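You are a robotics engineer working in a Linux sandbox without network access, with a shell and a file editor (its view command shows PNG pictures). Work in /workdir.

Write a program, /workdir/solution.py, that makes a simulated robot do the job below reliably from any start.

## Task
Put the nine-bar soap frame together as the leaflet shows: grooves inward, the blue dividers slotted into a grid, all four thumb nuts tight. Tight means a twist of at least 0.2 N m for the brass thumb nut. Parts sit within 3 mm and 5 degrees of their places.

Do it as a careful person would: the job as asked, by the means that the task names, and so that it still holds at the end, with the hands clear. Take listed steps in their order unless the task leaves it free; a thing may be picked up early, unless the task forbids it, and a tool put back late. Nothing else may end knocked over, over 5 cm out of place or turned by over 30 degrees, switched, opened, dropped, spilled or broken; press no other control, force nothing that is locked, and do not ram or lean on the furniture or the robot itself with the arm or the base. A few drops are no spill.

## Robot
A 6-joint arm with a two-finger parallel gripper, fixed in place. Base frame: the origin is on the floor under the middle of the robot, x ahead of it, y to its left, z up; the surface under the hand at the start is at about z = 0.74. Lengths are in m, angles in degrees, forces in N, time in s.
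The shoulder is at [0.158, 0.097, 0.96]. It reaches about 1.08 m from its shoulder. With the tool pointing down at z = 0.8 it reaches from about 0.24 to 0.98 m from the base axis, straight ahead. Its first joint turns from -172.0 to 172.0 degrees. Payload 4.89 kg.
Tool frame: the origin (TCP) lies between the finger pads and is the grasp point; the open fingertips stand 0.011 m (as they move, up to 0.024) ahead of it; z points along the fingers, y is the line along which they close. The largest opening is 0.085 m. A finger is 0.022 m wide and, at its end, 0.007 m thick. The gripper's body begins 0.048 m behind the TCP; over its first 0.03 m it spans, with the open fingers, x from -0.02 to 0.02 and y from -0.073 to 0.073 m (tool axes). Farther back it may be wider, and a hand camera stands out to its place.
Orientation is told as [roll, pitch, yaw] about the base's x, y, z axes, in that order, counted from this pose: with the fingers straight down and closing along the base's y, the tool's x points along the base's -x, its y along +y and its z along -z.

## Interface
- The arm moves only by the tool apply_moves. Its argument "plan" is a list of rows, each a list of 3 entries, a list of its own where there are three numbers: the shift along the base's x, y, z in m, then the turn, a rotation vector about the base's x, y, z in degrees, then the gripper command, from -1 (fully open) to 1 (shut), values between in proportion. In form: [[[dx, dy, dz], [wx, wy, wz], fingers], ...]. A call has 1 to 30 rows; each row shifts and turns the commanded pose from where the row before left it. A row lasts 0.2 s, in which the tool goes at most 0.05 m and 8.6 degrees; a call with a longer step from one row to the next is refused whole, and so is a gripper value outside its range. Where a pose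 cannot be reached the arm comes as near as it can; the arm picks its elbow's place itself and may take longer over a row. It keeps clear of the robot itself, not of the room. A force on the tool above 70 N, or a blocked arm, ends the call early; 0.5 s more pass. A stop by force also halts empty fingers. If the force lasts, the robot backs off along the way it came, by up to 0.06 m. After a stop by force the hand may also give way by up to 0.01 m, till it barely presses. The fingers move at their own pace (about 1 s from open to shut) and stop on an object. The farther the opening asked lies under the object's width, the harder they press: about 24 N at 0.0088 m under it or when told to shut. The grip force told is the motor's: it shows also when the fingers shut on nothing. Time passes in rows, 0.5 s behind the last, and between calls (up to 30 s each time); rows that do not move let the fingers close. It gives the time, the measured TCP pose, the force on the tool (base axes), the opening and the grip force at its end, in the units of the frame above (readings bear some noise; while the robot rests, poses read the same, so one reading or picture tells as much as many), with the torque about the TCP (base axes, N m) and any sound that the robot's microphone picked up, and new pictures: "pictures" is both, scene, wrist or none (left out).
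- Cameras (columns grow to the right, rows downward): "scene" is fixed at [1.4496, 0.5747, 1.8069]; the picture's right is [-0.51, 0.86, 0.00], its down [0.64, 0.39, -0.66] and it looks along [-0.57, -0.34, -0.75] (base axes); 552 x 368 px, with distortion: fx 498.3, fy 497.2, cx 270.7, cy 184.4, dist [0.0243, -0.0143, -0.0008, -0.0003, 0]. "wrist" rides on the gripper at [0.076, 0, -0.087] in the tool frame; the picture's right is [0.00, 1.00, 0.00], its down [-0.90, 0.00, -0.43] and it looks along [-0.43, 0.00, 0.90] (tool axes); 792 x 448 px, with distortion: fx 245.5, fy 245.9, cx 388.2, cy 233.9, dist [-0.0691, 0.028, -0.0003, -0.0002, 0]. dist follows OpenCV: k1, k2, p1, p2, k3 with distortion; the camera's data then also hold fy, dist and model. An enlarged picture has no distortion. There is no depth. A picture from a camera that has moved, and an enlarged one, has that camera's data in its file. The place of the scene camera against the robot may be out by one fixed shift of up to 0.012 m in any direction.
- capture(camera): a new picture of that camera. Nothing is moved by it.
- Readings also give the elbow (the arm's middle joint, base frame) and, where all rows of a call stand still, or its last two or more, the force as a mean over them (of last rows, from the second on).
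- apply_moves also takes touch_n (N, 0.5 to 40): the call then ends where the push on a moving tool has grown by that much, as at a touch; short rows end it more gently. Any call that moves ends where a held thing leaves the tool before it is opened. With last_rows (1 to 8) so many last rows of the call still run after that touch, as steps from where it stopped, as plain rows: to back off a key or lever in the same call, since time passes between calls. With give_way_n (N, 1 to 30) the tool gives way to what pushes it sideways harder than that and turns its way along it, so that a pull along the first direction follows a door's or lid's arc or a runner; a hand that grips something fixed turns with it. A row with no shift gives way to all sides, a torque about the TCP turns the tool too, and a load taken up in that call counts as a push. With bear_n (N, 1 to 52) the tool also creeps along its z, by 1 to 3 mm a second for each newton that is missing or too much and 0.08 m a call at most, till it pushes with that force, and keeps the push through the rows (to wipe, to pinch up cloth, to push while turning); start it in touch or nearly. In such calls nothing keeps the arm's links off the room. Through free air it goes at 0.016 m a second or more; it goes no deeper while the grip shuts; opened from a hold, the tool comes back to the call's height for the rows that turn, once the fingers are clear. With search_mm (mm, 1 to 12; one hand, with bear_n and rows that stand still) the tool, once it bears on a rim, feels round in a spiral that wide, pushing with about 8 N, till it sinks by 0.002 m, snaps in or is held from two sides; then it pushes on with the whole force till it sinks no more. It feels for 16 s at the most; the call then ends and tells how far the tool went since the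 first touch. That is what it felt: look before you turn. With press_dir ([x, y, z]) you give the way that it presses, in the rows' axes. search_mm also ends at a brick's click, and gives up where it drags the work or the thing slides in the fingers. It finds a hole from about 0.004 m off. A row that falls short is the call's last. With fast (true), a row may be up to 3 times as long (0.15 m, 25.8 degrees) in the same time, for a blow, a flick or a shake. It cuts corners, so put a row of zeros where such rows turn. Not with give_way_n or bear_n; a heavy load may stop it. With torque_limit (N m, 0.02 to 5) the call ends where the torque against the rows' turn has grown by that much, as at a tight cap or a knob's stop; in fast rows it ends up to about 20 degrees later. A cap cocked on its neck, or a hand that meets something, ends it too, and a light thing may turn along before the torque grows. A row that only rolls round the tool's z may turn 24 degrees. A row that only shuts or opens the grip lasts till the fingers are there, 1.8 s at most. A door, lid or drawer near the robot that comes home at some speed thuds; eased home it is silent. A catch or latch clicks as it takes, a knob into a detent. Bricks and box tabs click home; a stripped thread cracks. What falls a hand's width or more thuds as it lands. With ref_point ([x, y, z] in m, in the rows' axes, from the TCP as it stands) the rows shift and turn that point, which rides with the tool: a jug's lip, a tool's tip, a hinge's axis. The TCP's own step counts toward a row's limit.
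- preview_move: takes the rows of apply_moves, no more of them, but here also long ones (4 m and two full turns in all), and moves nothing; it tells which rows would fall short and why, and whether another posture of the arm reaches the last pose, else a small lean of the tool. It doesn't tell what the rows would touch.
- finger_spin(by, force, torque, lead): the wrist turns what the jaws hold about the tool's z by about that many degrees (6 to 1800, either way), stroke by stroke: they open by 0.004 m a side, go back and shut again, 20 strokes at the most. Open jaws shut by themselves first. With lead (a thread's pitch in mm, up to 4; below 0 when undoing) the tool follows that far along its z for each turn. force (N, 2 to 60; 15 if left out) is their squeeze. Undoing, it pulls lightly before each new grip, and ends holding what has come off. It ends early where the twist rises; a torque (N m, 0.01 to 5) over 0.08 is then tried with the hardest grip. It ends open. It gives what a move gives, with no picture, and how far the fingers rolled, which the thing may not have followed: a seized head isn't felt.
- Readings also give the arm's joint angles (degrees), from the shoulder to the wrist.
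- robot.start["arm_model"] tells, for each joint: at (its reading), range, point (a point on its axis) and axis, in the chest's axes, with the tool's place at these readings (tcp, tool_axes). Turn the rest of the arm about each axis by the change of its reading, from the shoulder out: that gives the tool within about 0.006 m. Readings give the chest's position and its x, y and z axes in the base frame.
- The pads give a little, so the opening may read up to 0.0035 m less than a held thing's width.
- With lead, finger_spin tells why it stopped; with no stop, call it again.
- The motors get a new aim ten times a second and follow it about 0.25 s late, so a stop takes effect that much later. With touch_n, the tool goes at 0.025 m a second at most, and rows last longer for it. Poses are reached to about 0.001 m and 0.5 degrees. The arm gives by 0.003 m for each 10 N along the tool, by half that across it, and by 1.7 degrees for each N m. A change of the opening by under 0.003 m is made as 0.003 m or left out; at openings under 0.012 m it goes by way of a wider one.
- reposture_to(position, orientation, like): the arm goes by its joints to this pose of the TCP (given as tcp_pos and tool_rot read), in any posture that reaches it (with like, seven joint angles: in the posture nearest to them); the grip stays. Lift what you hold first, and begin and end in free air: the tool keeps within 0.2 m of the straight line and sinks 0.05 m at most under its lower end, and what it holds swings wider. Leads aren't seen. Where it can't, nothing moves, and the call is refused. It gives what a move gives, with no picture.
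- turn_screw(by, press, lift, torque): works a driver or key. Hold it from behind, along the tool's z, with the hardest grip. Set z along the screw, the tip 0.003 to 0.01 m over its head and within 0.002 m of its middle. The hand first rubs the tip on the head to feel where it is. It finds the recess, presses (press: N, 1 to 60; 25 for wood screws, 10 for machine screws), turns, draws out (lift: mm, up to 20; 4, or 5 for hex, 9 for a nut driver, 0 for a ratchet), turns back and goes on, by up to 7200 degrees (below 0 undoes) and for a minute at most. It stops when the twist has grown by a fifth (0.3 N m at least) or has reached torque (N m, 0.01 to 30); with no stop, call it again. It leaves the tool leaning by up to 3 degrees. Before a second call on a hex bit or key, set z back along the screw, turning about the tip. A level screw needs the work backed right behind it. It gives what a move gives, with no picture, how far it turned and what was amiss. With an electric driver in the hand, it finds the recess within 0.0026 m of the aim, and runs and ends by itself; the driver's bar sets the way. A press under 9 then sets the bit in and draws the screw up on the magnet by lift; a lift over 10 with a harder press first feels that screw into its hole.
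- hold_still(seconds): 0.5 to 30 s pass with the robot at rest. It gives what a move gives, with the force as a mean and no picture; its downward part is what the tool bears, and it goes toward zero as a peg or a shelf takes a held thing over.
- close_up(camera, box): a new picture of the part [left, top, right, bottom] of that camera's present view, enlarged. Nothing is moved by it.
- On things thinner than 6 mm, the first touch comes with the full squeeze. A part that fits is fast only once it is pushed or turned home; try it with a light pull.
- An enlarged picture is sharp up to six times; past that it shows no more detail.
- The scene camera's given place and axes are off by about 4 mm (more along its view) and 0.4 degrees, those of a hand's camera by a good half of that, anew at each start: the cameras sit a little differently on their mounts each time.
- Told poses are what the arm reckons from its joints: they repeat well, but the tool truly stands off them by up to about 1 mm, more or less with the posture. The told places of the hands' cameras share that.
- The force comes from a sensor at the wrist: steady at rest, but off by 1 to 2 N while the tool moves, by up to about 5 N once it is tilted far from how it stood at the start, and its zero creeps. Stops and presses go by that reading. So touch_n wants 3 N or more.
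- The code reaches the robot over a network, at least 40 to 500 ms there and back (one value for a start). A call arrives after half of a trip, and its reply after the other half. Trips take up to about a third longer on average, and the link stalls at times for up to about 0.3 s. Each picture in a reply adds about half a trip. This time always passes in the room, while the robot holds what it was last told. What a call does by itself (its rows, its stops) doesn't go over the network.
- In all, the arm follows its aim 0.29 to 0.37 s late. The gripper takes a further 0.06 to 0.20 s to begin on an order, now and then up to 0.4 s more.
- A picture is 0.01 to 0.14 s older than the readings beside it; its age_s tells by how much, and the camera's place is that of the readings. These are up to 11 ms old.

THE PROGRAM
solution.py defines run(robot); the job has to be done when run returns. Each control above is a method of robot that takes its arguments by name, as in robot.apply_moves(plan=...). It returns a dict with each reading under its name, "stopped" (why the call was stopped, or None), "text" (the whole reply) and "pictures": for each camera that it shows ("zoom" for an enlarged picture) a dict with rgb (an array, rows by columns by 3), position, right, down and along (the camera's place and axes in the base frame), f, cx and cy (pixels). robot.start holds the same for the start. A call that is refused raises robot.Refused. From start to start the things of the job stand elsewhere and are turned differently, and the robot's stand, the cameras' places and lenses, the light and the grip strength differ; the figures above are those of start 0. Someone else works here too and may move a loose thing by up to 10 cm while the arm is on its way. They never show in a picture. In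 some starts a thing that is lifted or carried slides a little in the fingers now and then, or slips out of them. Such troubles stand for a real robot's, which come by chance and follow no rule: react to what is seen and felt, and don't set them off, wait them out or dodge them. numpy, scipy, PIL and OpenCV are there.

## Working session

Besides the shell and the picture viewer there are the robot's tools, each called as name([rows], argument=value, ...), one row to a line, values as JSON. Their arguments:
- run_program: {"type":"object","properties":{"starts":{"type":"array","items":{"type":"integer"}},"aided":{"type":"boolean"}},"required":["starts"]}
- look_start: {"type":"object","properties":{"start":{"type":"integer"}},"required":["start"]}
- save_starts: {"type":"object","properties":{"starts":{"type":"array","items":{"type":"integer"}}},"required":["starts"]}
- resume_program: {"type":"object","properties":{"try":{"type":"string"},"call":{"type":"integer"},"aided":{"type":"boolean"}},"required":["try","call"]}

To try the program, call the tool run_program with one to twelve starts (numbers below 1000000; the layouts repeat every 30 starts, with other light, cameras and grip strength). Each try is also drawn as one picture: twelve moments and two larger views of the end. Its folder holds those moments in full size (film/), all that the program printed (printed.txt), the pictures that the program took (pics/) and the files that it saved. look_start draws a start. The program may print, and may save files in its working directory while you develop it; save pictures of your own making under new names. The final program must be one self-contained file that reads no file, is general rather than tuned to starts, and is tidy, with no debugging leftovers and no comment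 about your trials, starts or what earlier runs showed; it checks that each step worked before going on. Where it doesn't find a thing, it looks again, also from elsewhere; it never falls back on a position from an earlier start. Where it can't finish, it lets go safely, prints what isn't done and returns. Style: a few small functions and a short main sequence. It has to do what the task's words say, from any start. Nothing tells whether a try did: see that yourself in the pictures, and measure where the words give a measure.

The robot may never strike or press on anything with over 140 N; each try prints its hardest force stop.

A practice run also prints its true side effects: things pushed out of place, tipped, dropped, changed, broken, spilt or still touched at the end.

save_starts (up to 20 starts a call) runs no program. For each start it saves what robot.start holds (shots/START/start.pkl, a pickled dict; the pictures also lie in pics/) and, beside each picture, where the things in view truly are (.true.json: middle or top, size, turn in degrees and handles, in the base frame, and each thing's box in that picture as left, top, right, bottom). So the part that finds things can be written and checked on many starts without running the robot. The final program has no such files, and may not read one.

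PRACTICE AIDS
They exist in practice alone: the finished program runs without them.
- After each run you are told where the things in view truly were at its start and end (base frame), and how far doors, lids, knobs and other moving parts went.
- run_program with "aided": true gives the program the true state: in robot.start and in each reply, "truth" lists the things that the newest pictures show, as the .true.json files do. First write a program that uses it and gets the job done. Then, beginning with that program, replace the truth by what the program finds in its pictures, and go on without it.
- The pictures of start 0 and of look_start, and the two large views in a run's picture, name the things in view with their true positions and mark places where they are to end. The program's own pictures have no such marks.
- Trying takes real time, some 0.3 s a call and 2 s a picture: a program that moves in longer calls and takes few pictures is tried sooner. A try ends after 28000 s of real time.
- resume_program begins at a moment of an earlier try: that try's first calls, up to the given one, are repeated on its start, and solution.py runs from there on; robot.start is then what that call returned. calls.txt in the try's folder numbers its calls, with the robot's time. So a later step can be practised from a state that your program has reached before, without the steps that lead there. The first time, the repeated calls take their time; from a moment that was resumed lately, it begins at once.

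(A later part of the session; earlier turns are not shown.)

```bash
cd /workdir; ls; ls dev; wc -l dev/p*.py; cat dev/build.py; cat dev/x_log.py
```

```text
dev
lay.py
lg.sh
mont.py
pics
runs
shots
solution.py
start0
summ.py
summ.txt
truthlib.py
base0.npy
build.py
lib.py
mount0.npy
p1_geom.py
p2_shapes.py
p3_vision.py
p4_arm.py
p5_cam.py
p6_plan.py
p7_bench.py
p8_job.py
pic.py
t1.py
t2.py
t3.py
t4.py
t5.py
t6.py
t7.py
t8.py
t9.py
x_log.py
x_q.py
x_survey.py
  107 dev/p1_geom.py
  113 dev/p2_shapes.py
  215 dev/p3_vision.py
  131 dev/p4_arm.py
   43 dev/p5_cam.py
   84 dev/p6_plan.py
  183 dev/p7_bench.py
  208 dev/p8_job.py
   25 dev/pic.py
 1109 total
import glob,sys,os
d=os.path.dirname(os.path.abspath(__file__))
src=''.join(open(f).read() for f in sorted(glob.glob(d+'/p[0-9]*.py'))).rstrip('\n')+'\n'
if len(sys.argv)==1: src=''.join(l for l in src.splitlines(True) if '#DBG' not in l)
for extra in sys.argv[1:]: src+='\n\n'+open(os.path.join(d,extra)).read()
compile(src,'solution.py','exec')
open(d+'/../solution.py','w').write(src); print(len(src.splitlines()),'lines')
np.set_printoptions(precision=2, suppress=True, linewidth=200, legacy='1.25')
_log = open('log.txt', 'w'); _calls = open('replies.txt', 'w'); _n = [0]
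def note(*a): print('[%d]' % _n[0], *a, file=_log, flush=True)
def show(T): return '%s yaw %.2f' % (np.round(place_of(T) * 1000, 1), yaw_of(T))
class _Logged:
    def __init__(self, robot): self._r = robot; self.start = robot.start; self.Refused = robot.Refused
    def __getattr__(self, name):
        def call(**k):
            r = getattr(self._r, name)(**k); _n[0] += 1
            print('[%d]' % _n[0], name, {a: b for a, b in k.items() if a != 'plan'}, len(k.get('plan', ())), r['text'].replace('\n', ' | '), file=_calls, flush=True)
            return r
        return call
_run = run
def run(robot): _run(_Logged(robot))
```

```bash
cd /workdir/dev; cat p1_geom.py p2_shapes.py p3_vision.py
```

```text
"""Assembles the nine-bar soap frame: long walls, end walls, dividers, thumb nuts.

Every part is found by fitting its known edges to camera pictures. Poses are 4x4 matrices in the
robot's base frame; a part's own frame lies in the middle of its top face, x along its length and
y toward its grooves.
"""
from dataclasses import dataclass
from itertools import product

import cv2
import numpy as np
from scipy.ndimage import gaussian_filter1d, map_coordinates
from scipy.spatial import cKDTree
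from scipy.spatial.transform import Rotation

MM = 0.001
TABLE_Z = 0.74
UP = np.array([0.0, 0.0, 1.0])


# ---------------------------------------------------------------- poses

def pose(position=(0, 0, 0), turn=(0, 0, 0)):
    """The pose with this position and this rotation vector in degrees."""
    matrix = np.eye(4)
    matrix[:3, :3] = Rotation.from_rotvec(turn, degrees=True).as_matrix()
    matrix[:3, 3] = position
    return matrix


def level(x, y, z, yaw=0.0):
    return pose((x, y, z), (0, 0, yaw))


def moved(matrix, shift, turn=(0, 0, 0)):
    """The pose shifted, and turned about its own origin, along the base's axes."""
    return pose(place_of(matrix) + shift, turn) @ pose(-place_of(matrix)) @ matrix


def place_of(matrix):
    return matrix[:3, 3]


def turn_of(matrix):
    return Rotation.from_matrix(matrix[:3, :3]).as_rotvec(degrees=True)


def yaw_of(matrix):
    return np.degrees(np.arctan2(matrix[1, 0], matrix[0, 0]))


def tilt_of(matrix):
    return np.degrees(np.arccos(np.clip(abs(matrix[2, 2]), 0, 1)))


def carry(matrix, points):
    return np.asarray(points) @ matrix[:3, :3].T + matrix[:3, 3]


def inverse(matrix):
    return np.linalg.inv(matrix)


def unit(vectors):
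    return vectors / (np.linalg.norm(vectors, axis=-1, keepdims=True) + 1e-12)


def dot(a, b):
    return np.sum(a * b, axis=-1)


def through(corners, step):
    """Points, at most a step apart, along the line through the corners."""
    corners = np.asarray(corners, float)
    return np.vstack([np.linspace(a, b, int(np.linalg.norm(b - a) / step) + 2) for a, b in zip(corners, corners[1:])])


def wrapped(angle, period=360.0):
    return (angle + period / 2) % period - period / 2


@dataclass
class Box:
    """A solid block: the pose of its middle and its half sizes."""
    pose: np.ndarray
    half: np.ndarray

    def distance(self, points):
        beyond = np.abs(carry(inverse(self.pose), points)) - self.half
        return np.linalg.norm(np.maximum(beyond, 0), axis=-1) + np.minimum(beyond.max(axis=-1), 0)

    def hides(self, eye, points):
        """Which of the points lie behind the block, seen from the eye."""
        back = inverse(self.pose)
        start = carry(back, eye)
        ray = carry(back, points) - start + 1e-12
        ends = np.stack([(-self.half - start) / ray, (self.half - start) / ray])
        enter, leave = ends.min(axis=0).max(axis=-1), ends.max(axis=0).min(axis=-1)
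        return (enter < leave) & (leave > 0) & (enter < 1 - 4 * MM / np.linalg.norm(ray, axis=-1))


def block(frame, xs, ys, zs):
    """The block that spans these ranges, in mm, along the axes of the frame."""
    spans = np.array([xs, ys, zs]) * MM
    return Box(frame @ pose(spans.mean(axis=1)), np.abs(spans[:, 1] - spans[:, 0]) / 2)


# ---------------------------------------------------------------- the parts of the kit (mm)

STUDS = [(x, y) for x in (-131, 131) for y in (-88, 88)]
STUD_HEIGHT = 62
BRIGHT, DARK = (0.33, 0.34, 0.33), (-0.33, -0.34, -0.33)
PALE_BLUE, BLUE, BRASS, PINK = (-0.25, 0.25, 1.0), (-1.0, 0.0, 1.0), (0.8, 0.5, -1.0), (1.0, -2.0, 1.0)


def edge(a, b, rounding=0.0, face=UP):
    """Sample rows [point, direction, outward, face normal, rounding] of the edge from a to b.

    The face lies to the left of the edge, seen along its normal from outside.
    """
    a, b = np.array(a, float), np.array(b, float)
    count = max(4, int(np.linalg.norm(b - a) / 3))
    along = unit(b - a)
    points = a + np.linspace(0, 1, count + 2)[1:-1, None] * (b - a)
    rest = np.concatenate([along, np.cross(along, face), face, [rounding * MM]])
    return np.hstack([points * MM, np.tile(rest, (count, 1))])


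def outline(corners, rounding=0.0):
    """The edges of a top face with these corners, given anticlockwise."""
    return np.vstack([edge((*a, 0), (*b, 0), rounding) for a, b in zip(corners, corners[1:] + corners[:1])])


def circle(centre, radius, count, rounding=0.0, hole=False, face=UP):
    angles = np.linspace(0, 2 * np.pi, count, endpoint=False)
    spokes = np.stack([np.cos(angles), np.sin(angles), 0 * angles], axis=1)
    outward = -spokes if hole else spokes
    return np.hstack([(centre + radius * spokes) * MM, np.cross(face, outward), outward,
                      np.tile([*face, rounding * MM], (count, 1))])


def strip_top(left, right, left_rounding, right_rounding):
    """The edges of a stretch of a divider's top between two chamfered ends."""
    return np.vstack([edge((left + 2, -1.5, 0), (right - 2, -1.5, 0), 0.2),
                      edge((right - 2, 1.5, 0), (left + 2, 1.5, 0), 0.2),
                      edge((right, -1.5, 0), (right, 1.5, 0), right_rounding),
                      edge((left, 1.5, 0), (left, -1.5, 0), left_rounding)])


def rectangle(left, right, width):
    return [(left, -width / 2), (right, -width / 2), (right, width / 2), (left, width / 2)]


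def grooved(length, width, grooves):
    """The corners of a wall's top, with grooves (middle, width, depth) in its +y side."""
    corners = rectangle(-length / 2, length / 2, width)
    for middle, wide, deep in sorted(grooves + [(-m, w, d) for m, w, d in grooves], reverse=True):
        corners[-1:-1] = [(middle + wide / 2, width / 2), (middle + wide / 2, width / 2 - deep),
                          (middle - wide / 2, width / 2 - deep), (middle - wide / 2, width / 2)]
    return corners


@dataclass(eq=False)
class Shape:
    """A kind of part.

    Each of its colours weighs the channels so that it may be brighter than what borders it. rest is the
    height of its top as it waits on the table, and entry how far it goes down from first meeting the frame.
    """
    name: str
    size: tuple
    colours: tuple
    edges: np.ndarray
    rest: float
    seats: list = ()
    entry: float = 0.0


def opposite_seats(x, y, z, yaw):
    return [level(0, 0, 0, side) @ level(x * MM, y * MM, z * MM, yaw) for side in (0, 180)]


BASE = Shape("frame base", (290, 200, 16), (DARK,), outline(rectangle(-145, 145, 200), 1.0), 16)
LONG_WALL = Shape("long wall", (290, 20, 50), (BRIGHT,),
                  np.vstack([outline(grooved(290, 20, [(112.5, 16.5, 5), (35, 4.6, 4)]), 0.4),
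                             *(circle((x, 0, 0), 3.75, 16, hole=True) for x in (-131, 131))]),
                  50, opposite_seats(0, -88, 50, 0), 62)
END_WALL = Shape("end wall", (164, 15, 50), (BRIGHT,), outline(grooved(164, 15, [(26, 4.6, 4)]), 0.4),
                 50, opposite_seats(112.5, 0, 50, 90), 50)
LONG_DIVIDER = Shape("long divider", (216, 3, 64), (PALE_BLUE, BLUE),
                     np.vstack([strip_top(-108, -37.3, 3, 2.2), strip_top(-32.7, 32.7, 2.2, 2.2),
                                strip_top(37.3, 108, 2.2, 3)]), 72, opposite_seats(0, -26, 64, 0), 50)
SHORT_DIVIDER = Shape("short divider", (162, 3, 64), (PALE_BLUE, BLUE), strip_top(-81, 81, 3, 3),
                      72, opposite_seats(35, 0, 64, 90), 64)
NUT = Shape("thumb nut", (26, 26, 16), (BRASS, BRIGHT),
            np.vstack([circle((0, 0, 0), 12.7, 48, 1.4), circle((0, 0, 0), 3.3, 24, hole=True)]),
            16, [level(x * MM, y * MM, 66 * MM) for x, y in STUDS], 12)
LEAFLET_FOOT = Shape("leaflet's foot", (420, 2, 2), (BRIGHT,), edge((-210, 0, 0), (210, 0, 0)), 0)
LEAFLET = Shape("leaflet", (500, 297, 2), (), None, 0)
LEAFLET_SLOPE, SOAP_HEIGHT = 63, 60

WALLS, DIVIDERS = (LONG_WALL, END_WALL), (LONG_DIVIDER, SHORT_DIVIDER)
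KIT = (*WALLS, *DIVIDERS, NUT)


@dataclass(eq=False)
class Part:
    """A thing of the kit; seat is its pose on the base once it has been fitted."""
    shape: Shape
    pose: np.ndarray
    seat: np.ndarray = None

    def box(self):
        length, width, height = self.shape.size
        return block(self.pose, (-length / 2, length / 2), (-width / 2, width / 2), (-height, 0))

    def top(self, step=3):
        """A grid of points on its top face."""
        xs, ys = (np.linspace(-size / 2, size / 2, int(size / step) + 2) * MM for size in self.shape.size[:2])
        return carry(self.pose, list(product(xs, ys, [0])))
# ---------------------------------------------------------------- fitting edges to pictures

class View:
    """A picture with its camera; mount is the correction of the camera's told pose."""

    def __init__(self, picture, mount=None, blockers=()):
        self.image = np.asarray(picture["rgb"], np.float32)
        self.told = np.eye(4)
        self.told[:3, :3] = Rotation.from_matrix(
            np.column_stack([picture[axis] for axis in ("right", "down", "along")])).as_matrix()
        self.told[:3, 3] = picture["position"]
        self.mount = np.eye(4) if mount is None else mount
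        self.focal = np.array([picture["f"], picture.get("fy", picture["f"])])
        self.centre = np.array([picture["cx"], picture["cy"]]) - 0.5
        self.lens = picture.get("dist", np.zeros(5))
        self.blockers = list(blockers)

    @property
    def pose(self):
        return self.told @ self.mount

    def pixels(self, points):
        local = carry(inverse(self.pose), points)
        depth = np.maximum(local[..., 2], 1e-3)
        x, y = np.clip(local[..., 0] / depth, -3, 3), np.clip(local[..., 1] / depth, -3, 3)
        k1, k2, p1, p2, k3 = self.lens
        r2 = x * x + y * y
        inner = np.minimum(r2, 3.5)
        gain = 1 + inner * (k1 + inner * (k2 + inner * k3))
        bent = np.stack([x * gain + 2 * p1 * x * y + p2 * (r2 + 2 * x * x),
                         y * gain + 2 * p2 * x * y + p1 * (r2 + 2 * y * y)], axis=-1)
        return self.centre + self.focal * bent

    def shows(self, points, others=()):
        pixels = self.pixels(points)
        shown = np.all((pixels > 3) & (pixels < np.array(self.image.shape[1::-1]) - 4), axis=-1)
        for box in [*self.blockers, *others]:
            shown &= ~box.hides(place_of(self.pose), points)
        return shown


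def seen_edges(view, part, others):
    """The part's edge samples in this view: points in its frame, pixels, and pixels per m outward."""
    points, along, outward, face, rounding = np.split(part.shape.edges, [3, 6, 9, 12], axis=1)
    ray = unit(carry(inverse(part.pose), place_of(view.pose)) - points)
    across = unit(np.cross(along, ray))
    flank = dot(ray, outward) > 0
    points = points - rounding * (outward + face) + rounding * np.where(flank[:, None], unit(outward + face), across)
    placed = carry(part.pose, points)
    keep = view.shows(placed, others) & (dot(ray, face) > 0.15) & ~(flank & (rounding[:, 0] > 0.9 * MM))
    pixels = view.pixels(placed)
    tangent = unit(view.pixels(carry(part.pose, points + 0.1 * MM * along)) - pixels)
    step = (view.pixels(carry(part.pose, points + 0.1 * MM * across)) - pixels) / (0.1 * MM)
    step -= dot(step, tangent)[:, None] * tangent
    return points[keep], pixels[keep], step[keep]


def edge_profiles(view, colour, pixels, normals, offsets):
    """How steeply the colour falls at these offsets, in pixels, across each edge sample."""
    grey = view.image @ np.float32(colour)
    line = pixels[:, None] + offsets[:, None] * normals[:, None]
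    aside = normals[:, None, ::-1] * (1, -1)
    values = np.mean([map_coordinates(grey, (line + k * aside).T[::-1], order=1, mode="nearest").T
                      for k in (-1, 0, 1)], axis=0)
    return -2 * gaussian_filter1d(values, 1.6, axis=1, order=1, mode="nearest")


def find_edges(view, part, others, reach):
    """Where the picture has the part's edges, searched within reach (m) of where they should be."""
    points, pixels, step = seen_edges(view, part, others)
    if len(points) == 0:
        return points, pixels, step, np.zeros(0)
    normals, span = unit(step), np.maximum(np.linalg.norm(step, axis=1) * reach, 1.5)[:, None]
    offsets = np.arange(-np.ceil(span.max()) - 1, np.ceil(span.max()) + 1.1, 0.5)
    fall = np.max([edge_profiles(view, colour, pixels, normals, offsets) for colour in part.shape.colours], axis=0)
    left, middle, right = fall[:, :-2], fall[:, 1:-1], fall[:, 2:]
    peaks = (middle >= left) & (middle > right) & (np.abs(offsets[1:-1]) <= span)
    merit = np.where(peaks, np.sqrt(np.maximum(middle, 0)) * (1 - 0.6 * (offsets[1:-1] / span) ** 2), 0)
    rows, best = np.arange(len(points)), merit.argmax(axis=1)
    left, middle, right = left[rows, best], middle[rows, best], right[rows, best]
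    offset = offsets[best + 1] + 0.25 * (left - right) / np.minimum(left - 2 * middle + right, -1e-6)
    trust = np.where(merit[rows, best] > 0, np.clip((middle - 1.5) / 5, 0, 1), 0)
    return points, pixels + np.clip(offset, -span[:, 0], span[:, 0])[:, None] * normals, step, trust


def nudge(change):
    """The small pose given as three shifts in mm and three turns in degrees."""
    return pose(change[:3] * MM, change[3:])


def change_of(matrix):
    return np.concatenate([place_of(matrix) / MM, turn_of(matrix)])


def edge_equations(view, part, others, reach):
    """Misfits in mm, their weights, and their slopes for a nudge of the part and of the camera."""
    points, found, step, trust = find_edges(view, part, others, reach)
    placed, gauge = carry(part.pose, points), step / (dot(step, step)[:, None] * MM)
    pixels = view.pixels(placed)
    misfit = dot(found - pixels, gauge)
    slope = np.stack([dot(view.pixels(placed + 0.01 * MM * axis) - pixels, gauge) / 0.01 for axis in np.eye(3)], axis=1)
    slopes = []
    for frame in (part.pose, view.pose):
        local = slope @ frame[:3, :3]
        slopes.append(np.hstack([local, np.radians(np.cross(carry(inverse(frame), placed) / MM, local))]))
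    pixel_size = np.linalg.norm(gauge, axis=1)
    limit = np.maximum(reach / MM, 1.2 * pixel_size)
    weight = trust * np.maximum(1 - (misfit / limit) ** 2, 0) ** 2
    return misfit, weight, 1 / (0.3 ** 2 + pixel_size ** 2), slopes[0], -slopes[1]


def fit(views, parts, spread, reach=2 * MM, others=(), calibrate=False):
    """Moves the parts, as one rigid body, onto their edges in the views.

    spread tells how far (mm and degrees, about the first part's axes) they may lie from their present
    pose. With calibrate the camera's mount is fitted too. Returns the share of edge samples that match,
    among the lengthwise or the crosswise ones, whichever is less.
    """
    start, mount = parts[0].pose, views[0].mount
    prior = 1 / np.concatenate([spread, [3, 3, 3, 0.4, 0.4, 0.4] if calibrate else [1e-4] * 6]) ** 2
    for now in np.geomspace(reach, 0.5 * MM, 6)[[0, 0, 1, 2, 3, 4, 5, 5]]:
        normal = np.diag(prior)
        pull = -prior * np.concatenate([change_of(inverse(start) @ parts[0].pose),
                                        change_of(inverse(mount) @ views[0].mount)])
        matches, crosswise = [], []
        for view, part in product(views, parts):
            hiding = [*others, *(other.box() for other in parts if other is not part)]
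            misfit, weight, sharpness, of_part, of_camera = edge_equations(view, part, hiding, now)
            slopes = np.hstack([of_part @ adjoint(inverse(part.pose) @ parts[0].pose), of_camera])
            normal += slopes.T @ (slopes * (weight * sharpness)[:, None])
            pull += slopes.T @ (misfit * weight * sharpness)
            matches.extend(weight > 0.2)
            crosswise.extend(np.abs(of_part[:, 0]) > np.abs(of_part[:, 1]))
        change = np.linalg.solve(normal, pull)
        motion = parts[0].pose @ nudge(change[:6]) @ inverse(parts[0].pose)
        for part in parts:
            part.pose = motion @ part.pose
        for view in views if calibrate else ():
            view.mount = view.mount @ nudge(change[6:])
    matches, crosswise = np.array(matches, bool), np.array(crosswise, bool)
    return min(matches[group].sum() / max(group.sum(), 4) for group in (crosswise, ~crosswise))


def adjoint(matrix):
    """Tells a nudge about one frame as a nudge about another; matrix is the first seen from the second."""
    rotation = matrix[:3, :3]
    lever = np.radians(np.cross(place_of(matrix) / MM, rotation.T).T)
    return np.block([[rotation, lever], [np.zeros((3, 3)), rotation]])


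# ---------------------------------------------------------------- searching pictures for a part

def grid_about(centre, half, step, z):
    offsets = np.arange(-round(half / step), round(half / step) + 1) * step
    xs, ys = np.meshgrid(centre[0] + offsets, centre[1] + offsets)
    return np.stack([xs, ys, np.full_like(xs, z)], axis=-1)


def from_above(view, points):
    """The view's colours at a grid of points."""
    pixels = view.pixels(points).astype(np.float32)
    shrink = np.linalg.norm(np.diff(pixels[len(pixels) // 2], axis=0), axis=1)[len(pixels) // 2]
    image = cv2.GaussianBlur(view.image, (0, 0), max(0.4 * shrink, 0.3))
    return cv2.remap(image, pixels[..., 0], pixels[..., 1], cv2.INTER_LINEAR)


def edge_field(views, colour, points, others):
    """For a level grid of points: the direction in which the colour falls there, up to length 1."""
    total, count = 0, 0
    for view in views:
        grey = cv2.GaussianBlur(from_above(view, points) @ np.float32(colour), (0, 0), 0.8)
        fall = -np.stack(np.gradient(grey)[::-1], axis=-1)
        shown = view.shows(points, others)[..., None]
        total = total + shown * fall / (np.linalg.norm(fall, axis=-1, keepdims=True) + 4)
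        count = count + shown
    return np.float32(total / np.maximum(count, 1))


def edge_stencil(edges, yaw, step):
    """A two-channel kernel that averages an edge field along these edges, turned by yaw."""
    turn = level(0, 0, 0, yaw)[:2, :2]
    spots, outward = edges[:, :2] @ turn.T / step, edges[:, 6:8] @ turn.T
    half = np.ceil(np.abs(spots).max(axis=0)).astype(int) + 1
    stencil = np.zeros((2 * half[1] + 1, 2 * half[0] + 1, 2), np.float32)
    low = np.floor(spots).astype(int)
    for corner in product((0, 1), repeat=2):
        share = np.prod(1 - np.abs(spots - low - corner), axis=1, keepdims=True)
        np.add.at(stencil, tuple((low + corner + half).T[::-1]), share * outward / len(edges))
    return stencil


def search(views, shape, centre, half, step, z=None, others=(), yaws=None, most=6):
    """The likeliest level poses of a shape within half (m) of the centre, as (score, Part), best first."""
    z = TABLE_Z + shape.rest * MM if z is None else z
    radius = shape.size[0] * MM / 2
    points = grid_about(centre, half + radius, step, z)
    field = edge_field(views, shape.colours[0], points, others)
    if yaws is None:
        yaws = [0.0] if shape is NUT else np.arange(0, 180, np.degrees(1.5 * step / radius))
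    best, best_yaw = np.full(points.shape[:2], -1.0), np.zeros(points.shape[:2])
    for yaw in yaws:
        stencil = edge_stencil(shape.edges, yaw, step)
        score = sum(cv2.filter2D(field[..., k], -1, stencil[..., k], borderType=cv2.BORDER_CONSTANT) for k in (0, 1))
        best_yaw[score > best] = yaw
        best = np.maximum(best, score)
    best[np.abs(points[..., :2] - centre[:2]).max(axis=-1) > half] = -1
    found = []
    while len(found) < most and best.max() > 0:
        spot = np.unravel_index(best.argmax(), best.shape)
        part = Part(shape, level(*points[spot], best_yaw[spot]))
        found.append((best[spot], part))
        best[part.box().distance(points) < 12 * MM] = -1
    return found
```

```bash
cd /workdir/dev; cat p4_arm.py p5_cam.py p6_plan.py
```

```text
# ---------------------------------------------------------------- the arm

POINTING_DOWN = pose(turn=(0, 180, 0))
UPPER_ARM, FOREARM, WRIST_ASIDE, WRIST_AHEAD, HAND_LENGTH = 0.425, 0.392, 0.134, 0.1, 0.242
LINK_RADIUS, ROLL_RANGE = 0.042, 169
TRAVEL_Z = 0.91
OVER_LEAFLET_Z = 1.08


def hand_down(position, yaw, lean=(0, 0, 0)):
    """The tool's pose with the fingers down, turned by yaw and then leant by a rotation vector."""
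    return pose(position, lean) @ level(0, 0, 0, yaw) @ POINTING_DOWN


def yaw_and_lean(tool):
    axis = np.cross(-UP, tool[:3, 2])
    lean = unit(axis) * tilt_of(tool)
    return yaw_of(pose(turn=-lean) @ tool @ POINTING_DOWN), lean


@dataclass
class Posture:
    """How the arm stands for a pose of the tool."""
    slack: float
    swing: float
    roll: float
    links: np.ndarray

    def is_possible(self):
        return 5 * MM < self.slack < 0.62 and abs(self.swing) < 165 and abs(self.roll) < ROLL_RANGE


class Arm:
    """Moves the robot and keeps its last readings."""

    def __init__(self, robot):
        self.robot, self.reply = robot, robot.start
        self.shoulder = np.add(robot.start["chest position"], robot.start["arm_model"]["point"][0])
        self.aim, self.opening = self.tool, 0.085

    @property
    def tool(self):
        turn = Rotation.from_euler("xyz", self.reply["tool_rot"], degrees=True).as_rotvec(degrees=True)
        return pose(self.reply["tcp_pos"], turn) @ POINTING_DOWN

    @property
    def width(self):
        return self.reply["grip_width"]

    def posture(self, tool):
        """The reach left over, the first and last joint's angles, and points along the forearm and wrist."""
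        ahead, fingers = tool[:3, 2], tool[:3, 1]
        centre = place_of(tool) - HAND_LENGTH * ahead
        x, y, _ = centre - self.shoulder
        swing = np.arctan2(y, x) - np.arcsin(min(WRIST_ASIDE / np.hypot(x, y), 1))
        aside = np.array([-np.sin(swing), np.cos(swing), 0])
        outward = unit(np.cross(ahead, aside))
        knee = centre - WRIST_AHEAD * outward
        hinge = knee - WRIST_ASIDE * aside
        span = np.linalg.norm(hinge - self.shoulder)
        line = (hinge - self.shoulder) / span
        foot = (span ** 2 + UPPER_ARM ** 2 - FOREARM ** 2) / (2 * span)
        elbow = self.shoulder + foot * line + np.sqrt(max(UPPER_ARM ** 2 - foot ** 2, 0)) * np.cross(line, aside)
        roll = np.arctan2(fingers @ outward, fingers @ np.cross(outward, ahead))
        links = through([elbow, hinge, knee - 0.15 * aside, knee, centre, centre + 0.14 * ahead], 0.02)
        return Posture(UPPER_ARM + FOREARM - span, np.degrees(swing), np.degrees(roll), links)

    def within_reach(self, tool):
        """The pose, drawn toward the shoulder and turned as far as the arm needs."""
        while self.posture(tool).slack < 10 * MM:
            tool = moved(tool, 3 * MM * unit((self.shoulder - place_of(tool)) * (1, 1, 0)))
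        roll = self.posture(tool).roll
        return tool @ pose(turn=(0, 0, np.clip(roll, -ROLL_RANGE, ROLL_RANGE) - roll))

    def path(self, start, goal, step, turn_step):
        """Poses along a straight line; the hand turns the way round that its last joint allows."""
        ends = []
        for tool in (start, goal):
            (yaw, lean), posture = yaw_and_lean(tool), self.posture(tool)
            free_yaw = posture.swing - posture.roll
            ends.append(np.array([*place_of(tool), free_yaw + wrapped(yaw - free_yaw), *lean]))
        change = ends[1] - ends[0]
        count = max(np.linalg.norm(change[:3]) / step, (abs(change[3]) + np.linalg.norm(change[4:])) / turn_step)
        return [hand_down(v[:3], v[3], v[4:]) for v in np.linspace(*ends, int(count) + 2)[1:]]

    def follow(self, poses, **options):
        """Goes through the poses, one a row. Returns why it stopped early, or None."""
        for first in range(0, len(poses), 30):
            rows = []
            for goal in poses[first:first + 30]:
                shift = np.round(place_of(goal) - place_of(self.aim), 4)
                turn = np.round(turn_of(goal @ inverse(self.aim)), 2)
                rows.append([shift.tolist(), turn.tolist(), float(np.clip(1 - self.opening / 0.0425, -1, 1))])
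                self.aim = moved(self.aim, shift, turn)
            self.reply = self.robot.apply_moves(plan=rows, **options)
            if self.reply["stopped"]:
                self.aim = self.tool
                return self.reply["stopped"]
        return None

    def move(self, *goals, step=0.04, turn_step=8.0, **options):
        poses = [self.aim]
        for goal in goals:
            poses += self.path(poses[-1], goal, step, turn_step)
        stopped = self.follow(poses[1:] + 2 * poses[-1:], **options)
        if np.linalg.norm(place_of(self.aim) - place_of(self.tool)) > 2 * MM and not options:
            self.aim = self.tool
        return stopped

    def settle(self, goal, tolerance=(0.2, 0.2, 1.0, 0.11, 0.11, 0.11)):
        """Brings the tool to the goal within the tolerance (mm and degrees, in its own axes).

        The motors make no step under 1 mm or half a degree, and so each move ends a little off, by
        chance. An axis that is off is stepped away and back till it lands well; the others stay put.
        """
        self.move(goal)
        for attempt in range(24):
            off = change_of(inverse(goal) @ self.tool)
            wrong = np.abs(off) > np.multiply(tolerance, 1 + attempt / 24)
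            if not wrong.any():
                break
            aim = self.aim @ nudge(-0.3 * off * wrong)
            away = aim @ nudge(np.multiply(wrong, (2, 2, -2, 1.1, 1.1, 1.1)) * (1 + attempt * 0.13 % 0.5))
            self.follow([moved(away, 4 * MM * wrong[4] * UP), aim, aim, aim])
        note('settle', attempt, off)  #DBG

    def set_opening(self, opening):
        self.opening = opening
        return self.follow([self.aim])


# ---------------------------------------------------------------- the hand's camera

class Eye:
    """The camera on the hand, with the correction of its mount."""

    def __init__(self, arm):
        self.arm, self.mount = arm, np.eye(4)
        self.picture = arm.robot.start["pictures"]["wrist"]
        self.seat = inverse(arm.tool) @ View(self.picture).told

    def tool_in(self, view):
        return view.told @ inverse(self.seat)

    def look(self, points=None):
        """An enlarged picture of these points, or of all that lies ahead of the fingers."""
        height, width = self.picture["rgb"].shape[:2]
        box = np.array([0, 0, width, 0.8 * height])
        if points is not None:
            plain = View(self.picture, self.mount)
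            plain.told = self.arm.tool @ self.seat
            pixels = plain.pixels(points)
            low, high = np.clip([pixels.min(axis=0) - 12, pixels.max(axis=0) + 12], box[:2], box[2:])
            size = np.maximum(high - low, (width / 6, height / 6))
            corner = np.clip((low + high - size) / 2, 0, (width, height) - size)
            box = np.concatenate([corner, corner + size])
        reply = self.arm.robot.close_up(camera="wrist", box=[int(v) for v in box])
        view = View(reply["pictures"]["zoom"], self.mount)
        # The camera's told place is not quite in step with the tool's; what counts is the tool's.
        view.told = moved(view.told, place_of(self.arm.tool) - place_of(self.tool_in(view)))
        view.blockers = hand_blocks(self.tool_in(view), self.arm.width)
        return view


def hand_blocks(tool, opening):
    """Blocks that cover the gripper."""
    gap, tip = opening / MM / 2, 25
    blocks = [block(tool, (-24, 24), (-75, 75), (-75, -45))]
    for side in (-1, 1):
        blocks += [block(tool, (-13, 13), (side * (gap - 1), side * (gap + 11)), (-20, tip)),
                   block(tool, (-21, 21), (side * max(gap - 12, 0), side * (gap + 42)), (-45, -14))]
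    return blocks


# ---------------------------------------------------------------- choosing a grasp

GRASP_DEPTH = {LONG_WALL: 10, END_WALL: 10, LONG_DIVIDER: 8, SHORT_DIVIDER: 8, NUT: -12}
LIFT = 0.065


def fingertip(gap):
    """How far (mm) the fingertips stand ahead of the TCP when each is this far from the middle."""
    return np.sqrt(57 ** 2 - (gap - 5) ** 2) - 32.5


def hand_points(opening):
    """Points on the outside of the gripper and its camera, in the tool's frame."""
    gap = opening / MM / 2
    tip = fingertip(gap)
    finger = through([(11, gap, tip), (11, gap + 7, tip), (11, gap + 13, tip - 37), (20, gap + 31, tip - 48),
                      (20, gap + 31, tip - 58), (20, 68, -75), (38, 45, -95)], 4)
    camera = list(product(range(56, 100, 8), range(-32, 40, 8), [-72]))
    return np.vstack([camera, *(finger * (x, y, 1) for x in (-1, -0.5, 0, 0.5, 1) for y in (-1, 1))]) * MM


@dataclass
class Grasp:
    """The tool's pose and opening for taking a part, and how far it is from a plain grasp."""
    tool: np.ndarray
    opening: float
    cost: float

    def backed(self, distance):
        return self.tool @ pose((0, 0, -distance))


def grasp_of(part, yaw, along=0, tip=0, rake=0):
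    """The grasp from above, shifted along the part, leant across it by tip and along it by rake.

    A tipped grasp hooks the part's upper edge, and the closing fingers tip the part over into line.
    """
    half, angle = part.shape.size[1] / 2, np.radians(abs(tip))
    depth = GRASP_DEPTH[part.shape] - 0.4 * abs(tip) - 0.2 * abs(rake)
    aside = 0.25 * abs(tip)
    gap = max(half + aside + 6, (2 * half + 4 + (22 + depth) * np.sin(angle)) / np.cos(angle) - half - aside)
    side = np.sign(tip)
    hand = (level(0, 0, 0, yaw) @ pose((along * MM, side * half * MM, 0), (tip, 0, 0))
            @ pose((0, -side * (half + aside) * MM, -depth * MM), (0, rake, 0)) @ POINTING_DOWN)
    note_choice = (yaw, along, tip, rake)  #DBG
    grasp = Grasp(part.pose @ hand, 2 * gap * MM, abs(tip) + 0.7 * abs(rake) + 0.2 * abs(along))  #DBG
    grasp.choice = note_choice  #DBG
    return grasp  #DBG
    return Grasp(part.pose @ hand, 2 * gap * MM, abs(tip) + 0.7 * abs(rake) + 0.2 * abs(along))


def grasps_of(part):
    if part.shape is NUT:
        choices = product(range(0, 360, 15), [0], [0], range(-35, 36, 5))
    elif part.shape in WALLS:
        choices = product((0, 180), range(-45, 46, 15), range(-44, 45, 4), range(-30, 31, 6))
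    else:
        choices = product((0, 180), [-15 if part.shape is LONG_DIVIDER else 0], [0], range(-21, 22, 3))
    return [grasp_of(part, *choice) for choice in choices]


def clearance(arm, tool, opening, obstacles):
    """How far the hand and the wrist keep from a tree of obstacle points and from the table."""
    hand = carry(tool, hand_points(opening))
    return min(obstacles.query(hand, distance_upper_bound=0.02)[0].min(), 3 * (hand[:, 2].min() - TABLE_Z),
               obstacles.query(arm.posture(tool).links, distance_upper_bound=0.07)[0].min() - LINK_RADIUS - 5 * MM)


def best_grasp(arm, grasps, obstacles):
    """The cheapest grasp that the arm reaches, with a price on tight spots, or None."""
    best, least = None, np.inf
    for grasp in sorted(grasps, key=lambda grasp: grasp.cost):
        if grasp.cost >= least:
            break
        tools = [grasp.backed(distance) for distance in (0, 0.03, LIFT)]
        if all(arm.posture(tool).is_possible() for tool in tools):
            room = min(clearance(arm, tool, grasp.opening, obstacles) for tool in tools) / MM
            grasp.cost += 0.5 * max(12 - room, 0) + 10 * max(6 - room, 0)
            if grasp.cost < least:
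                best, least = grasp, grasp.cost
                best.room = room  #DBG
    return best
```

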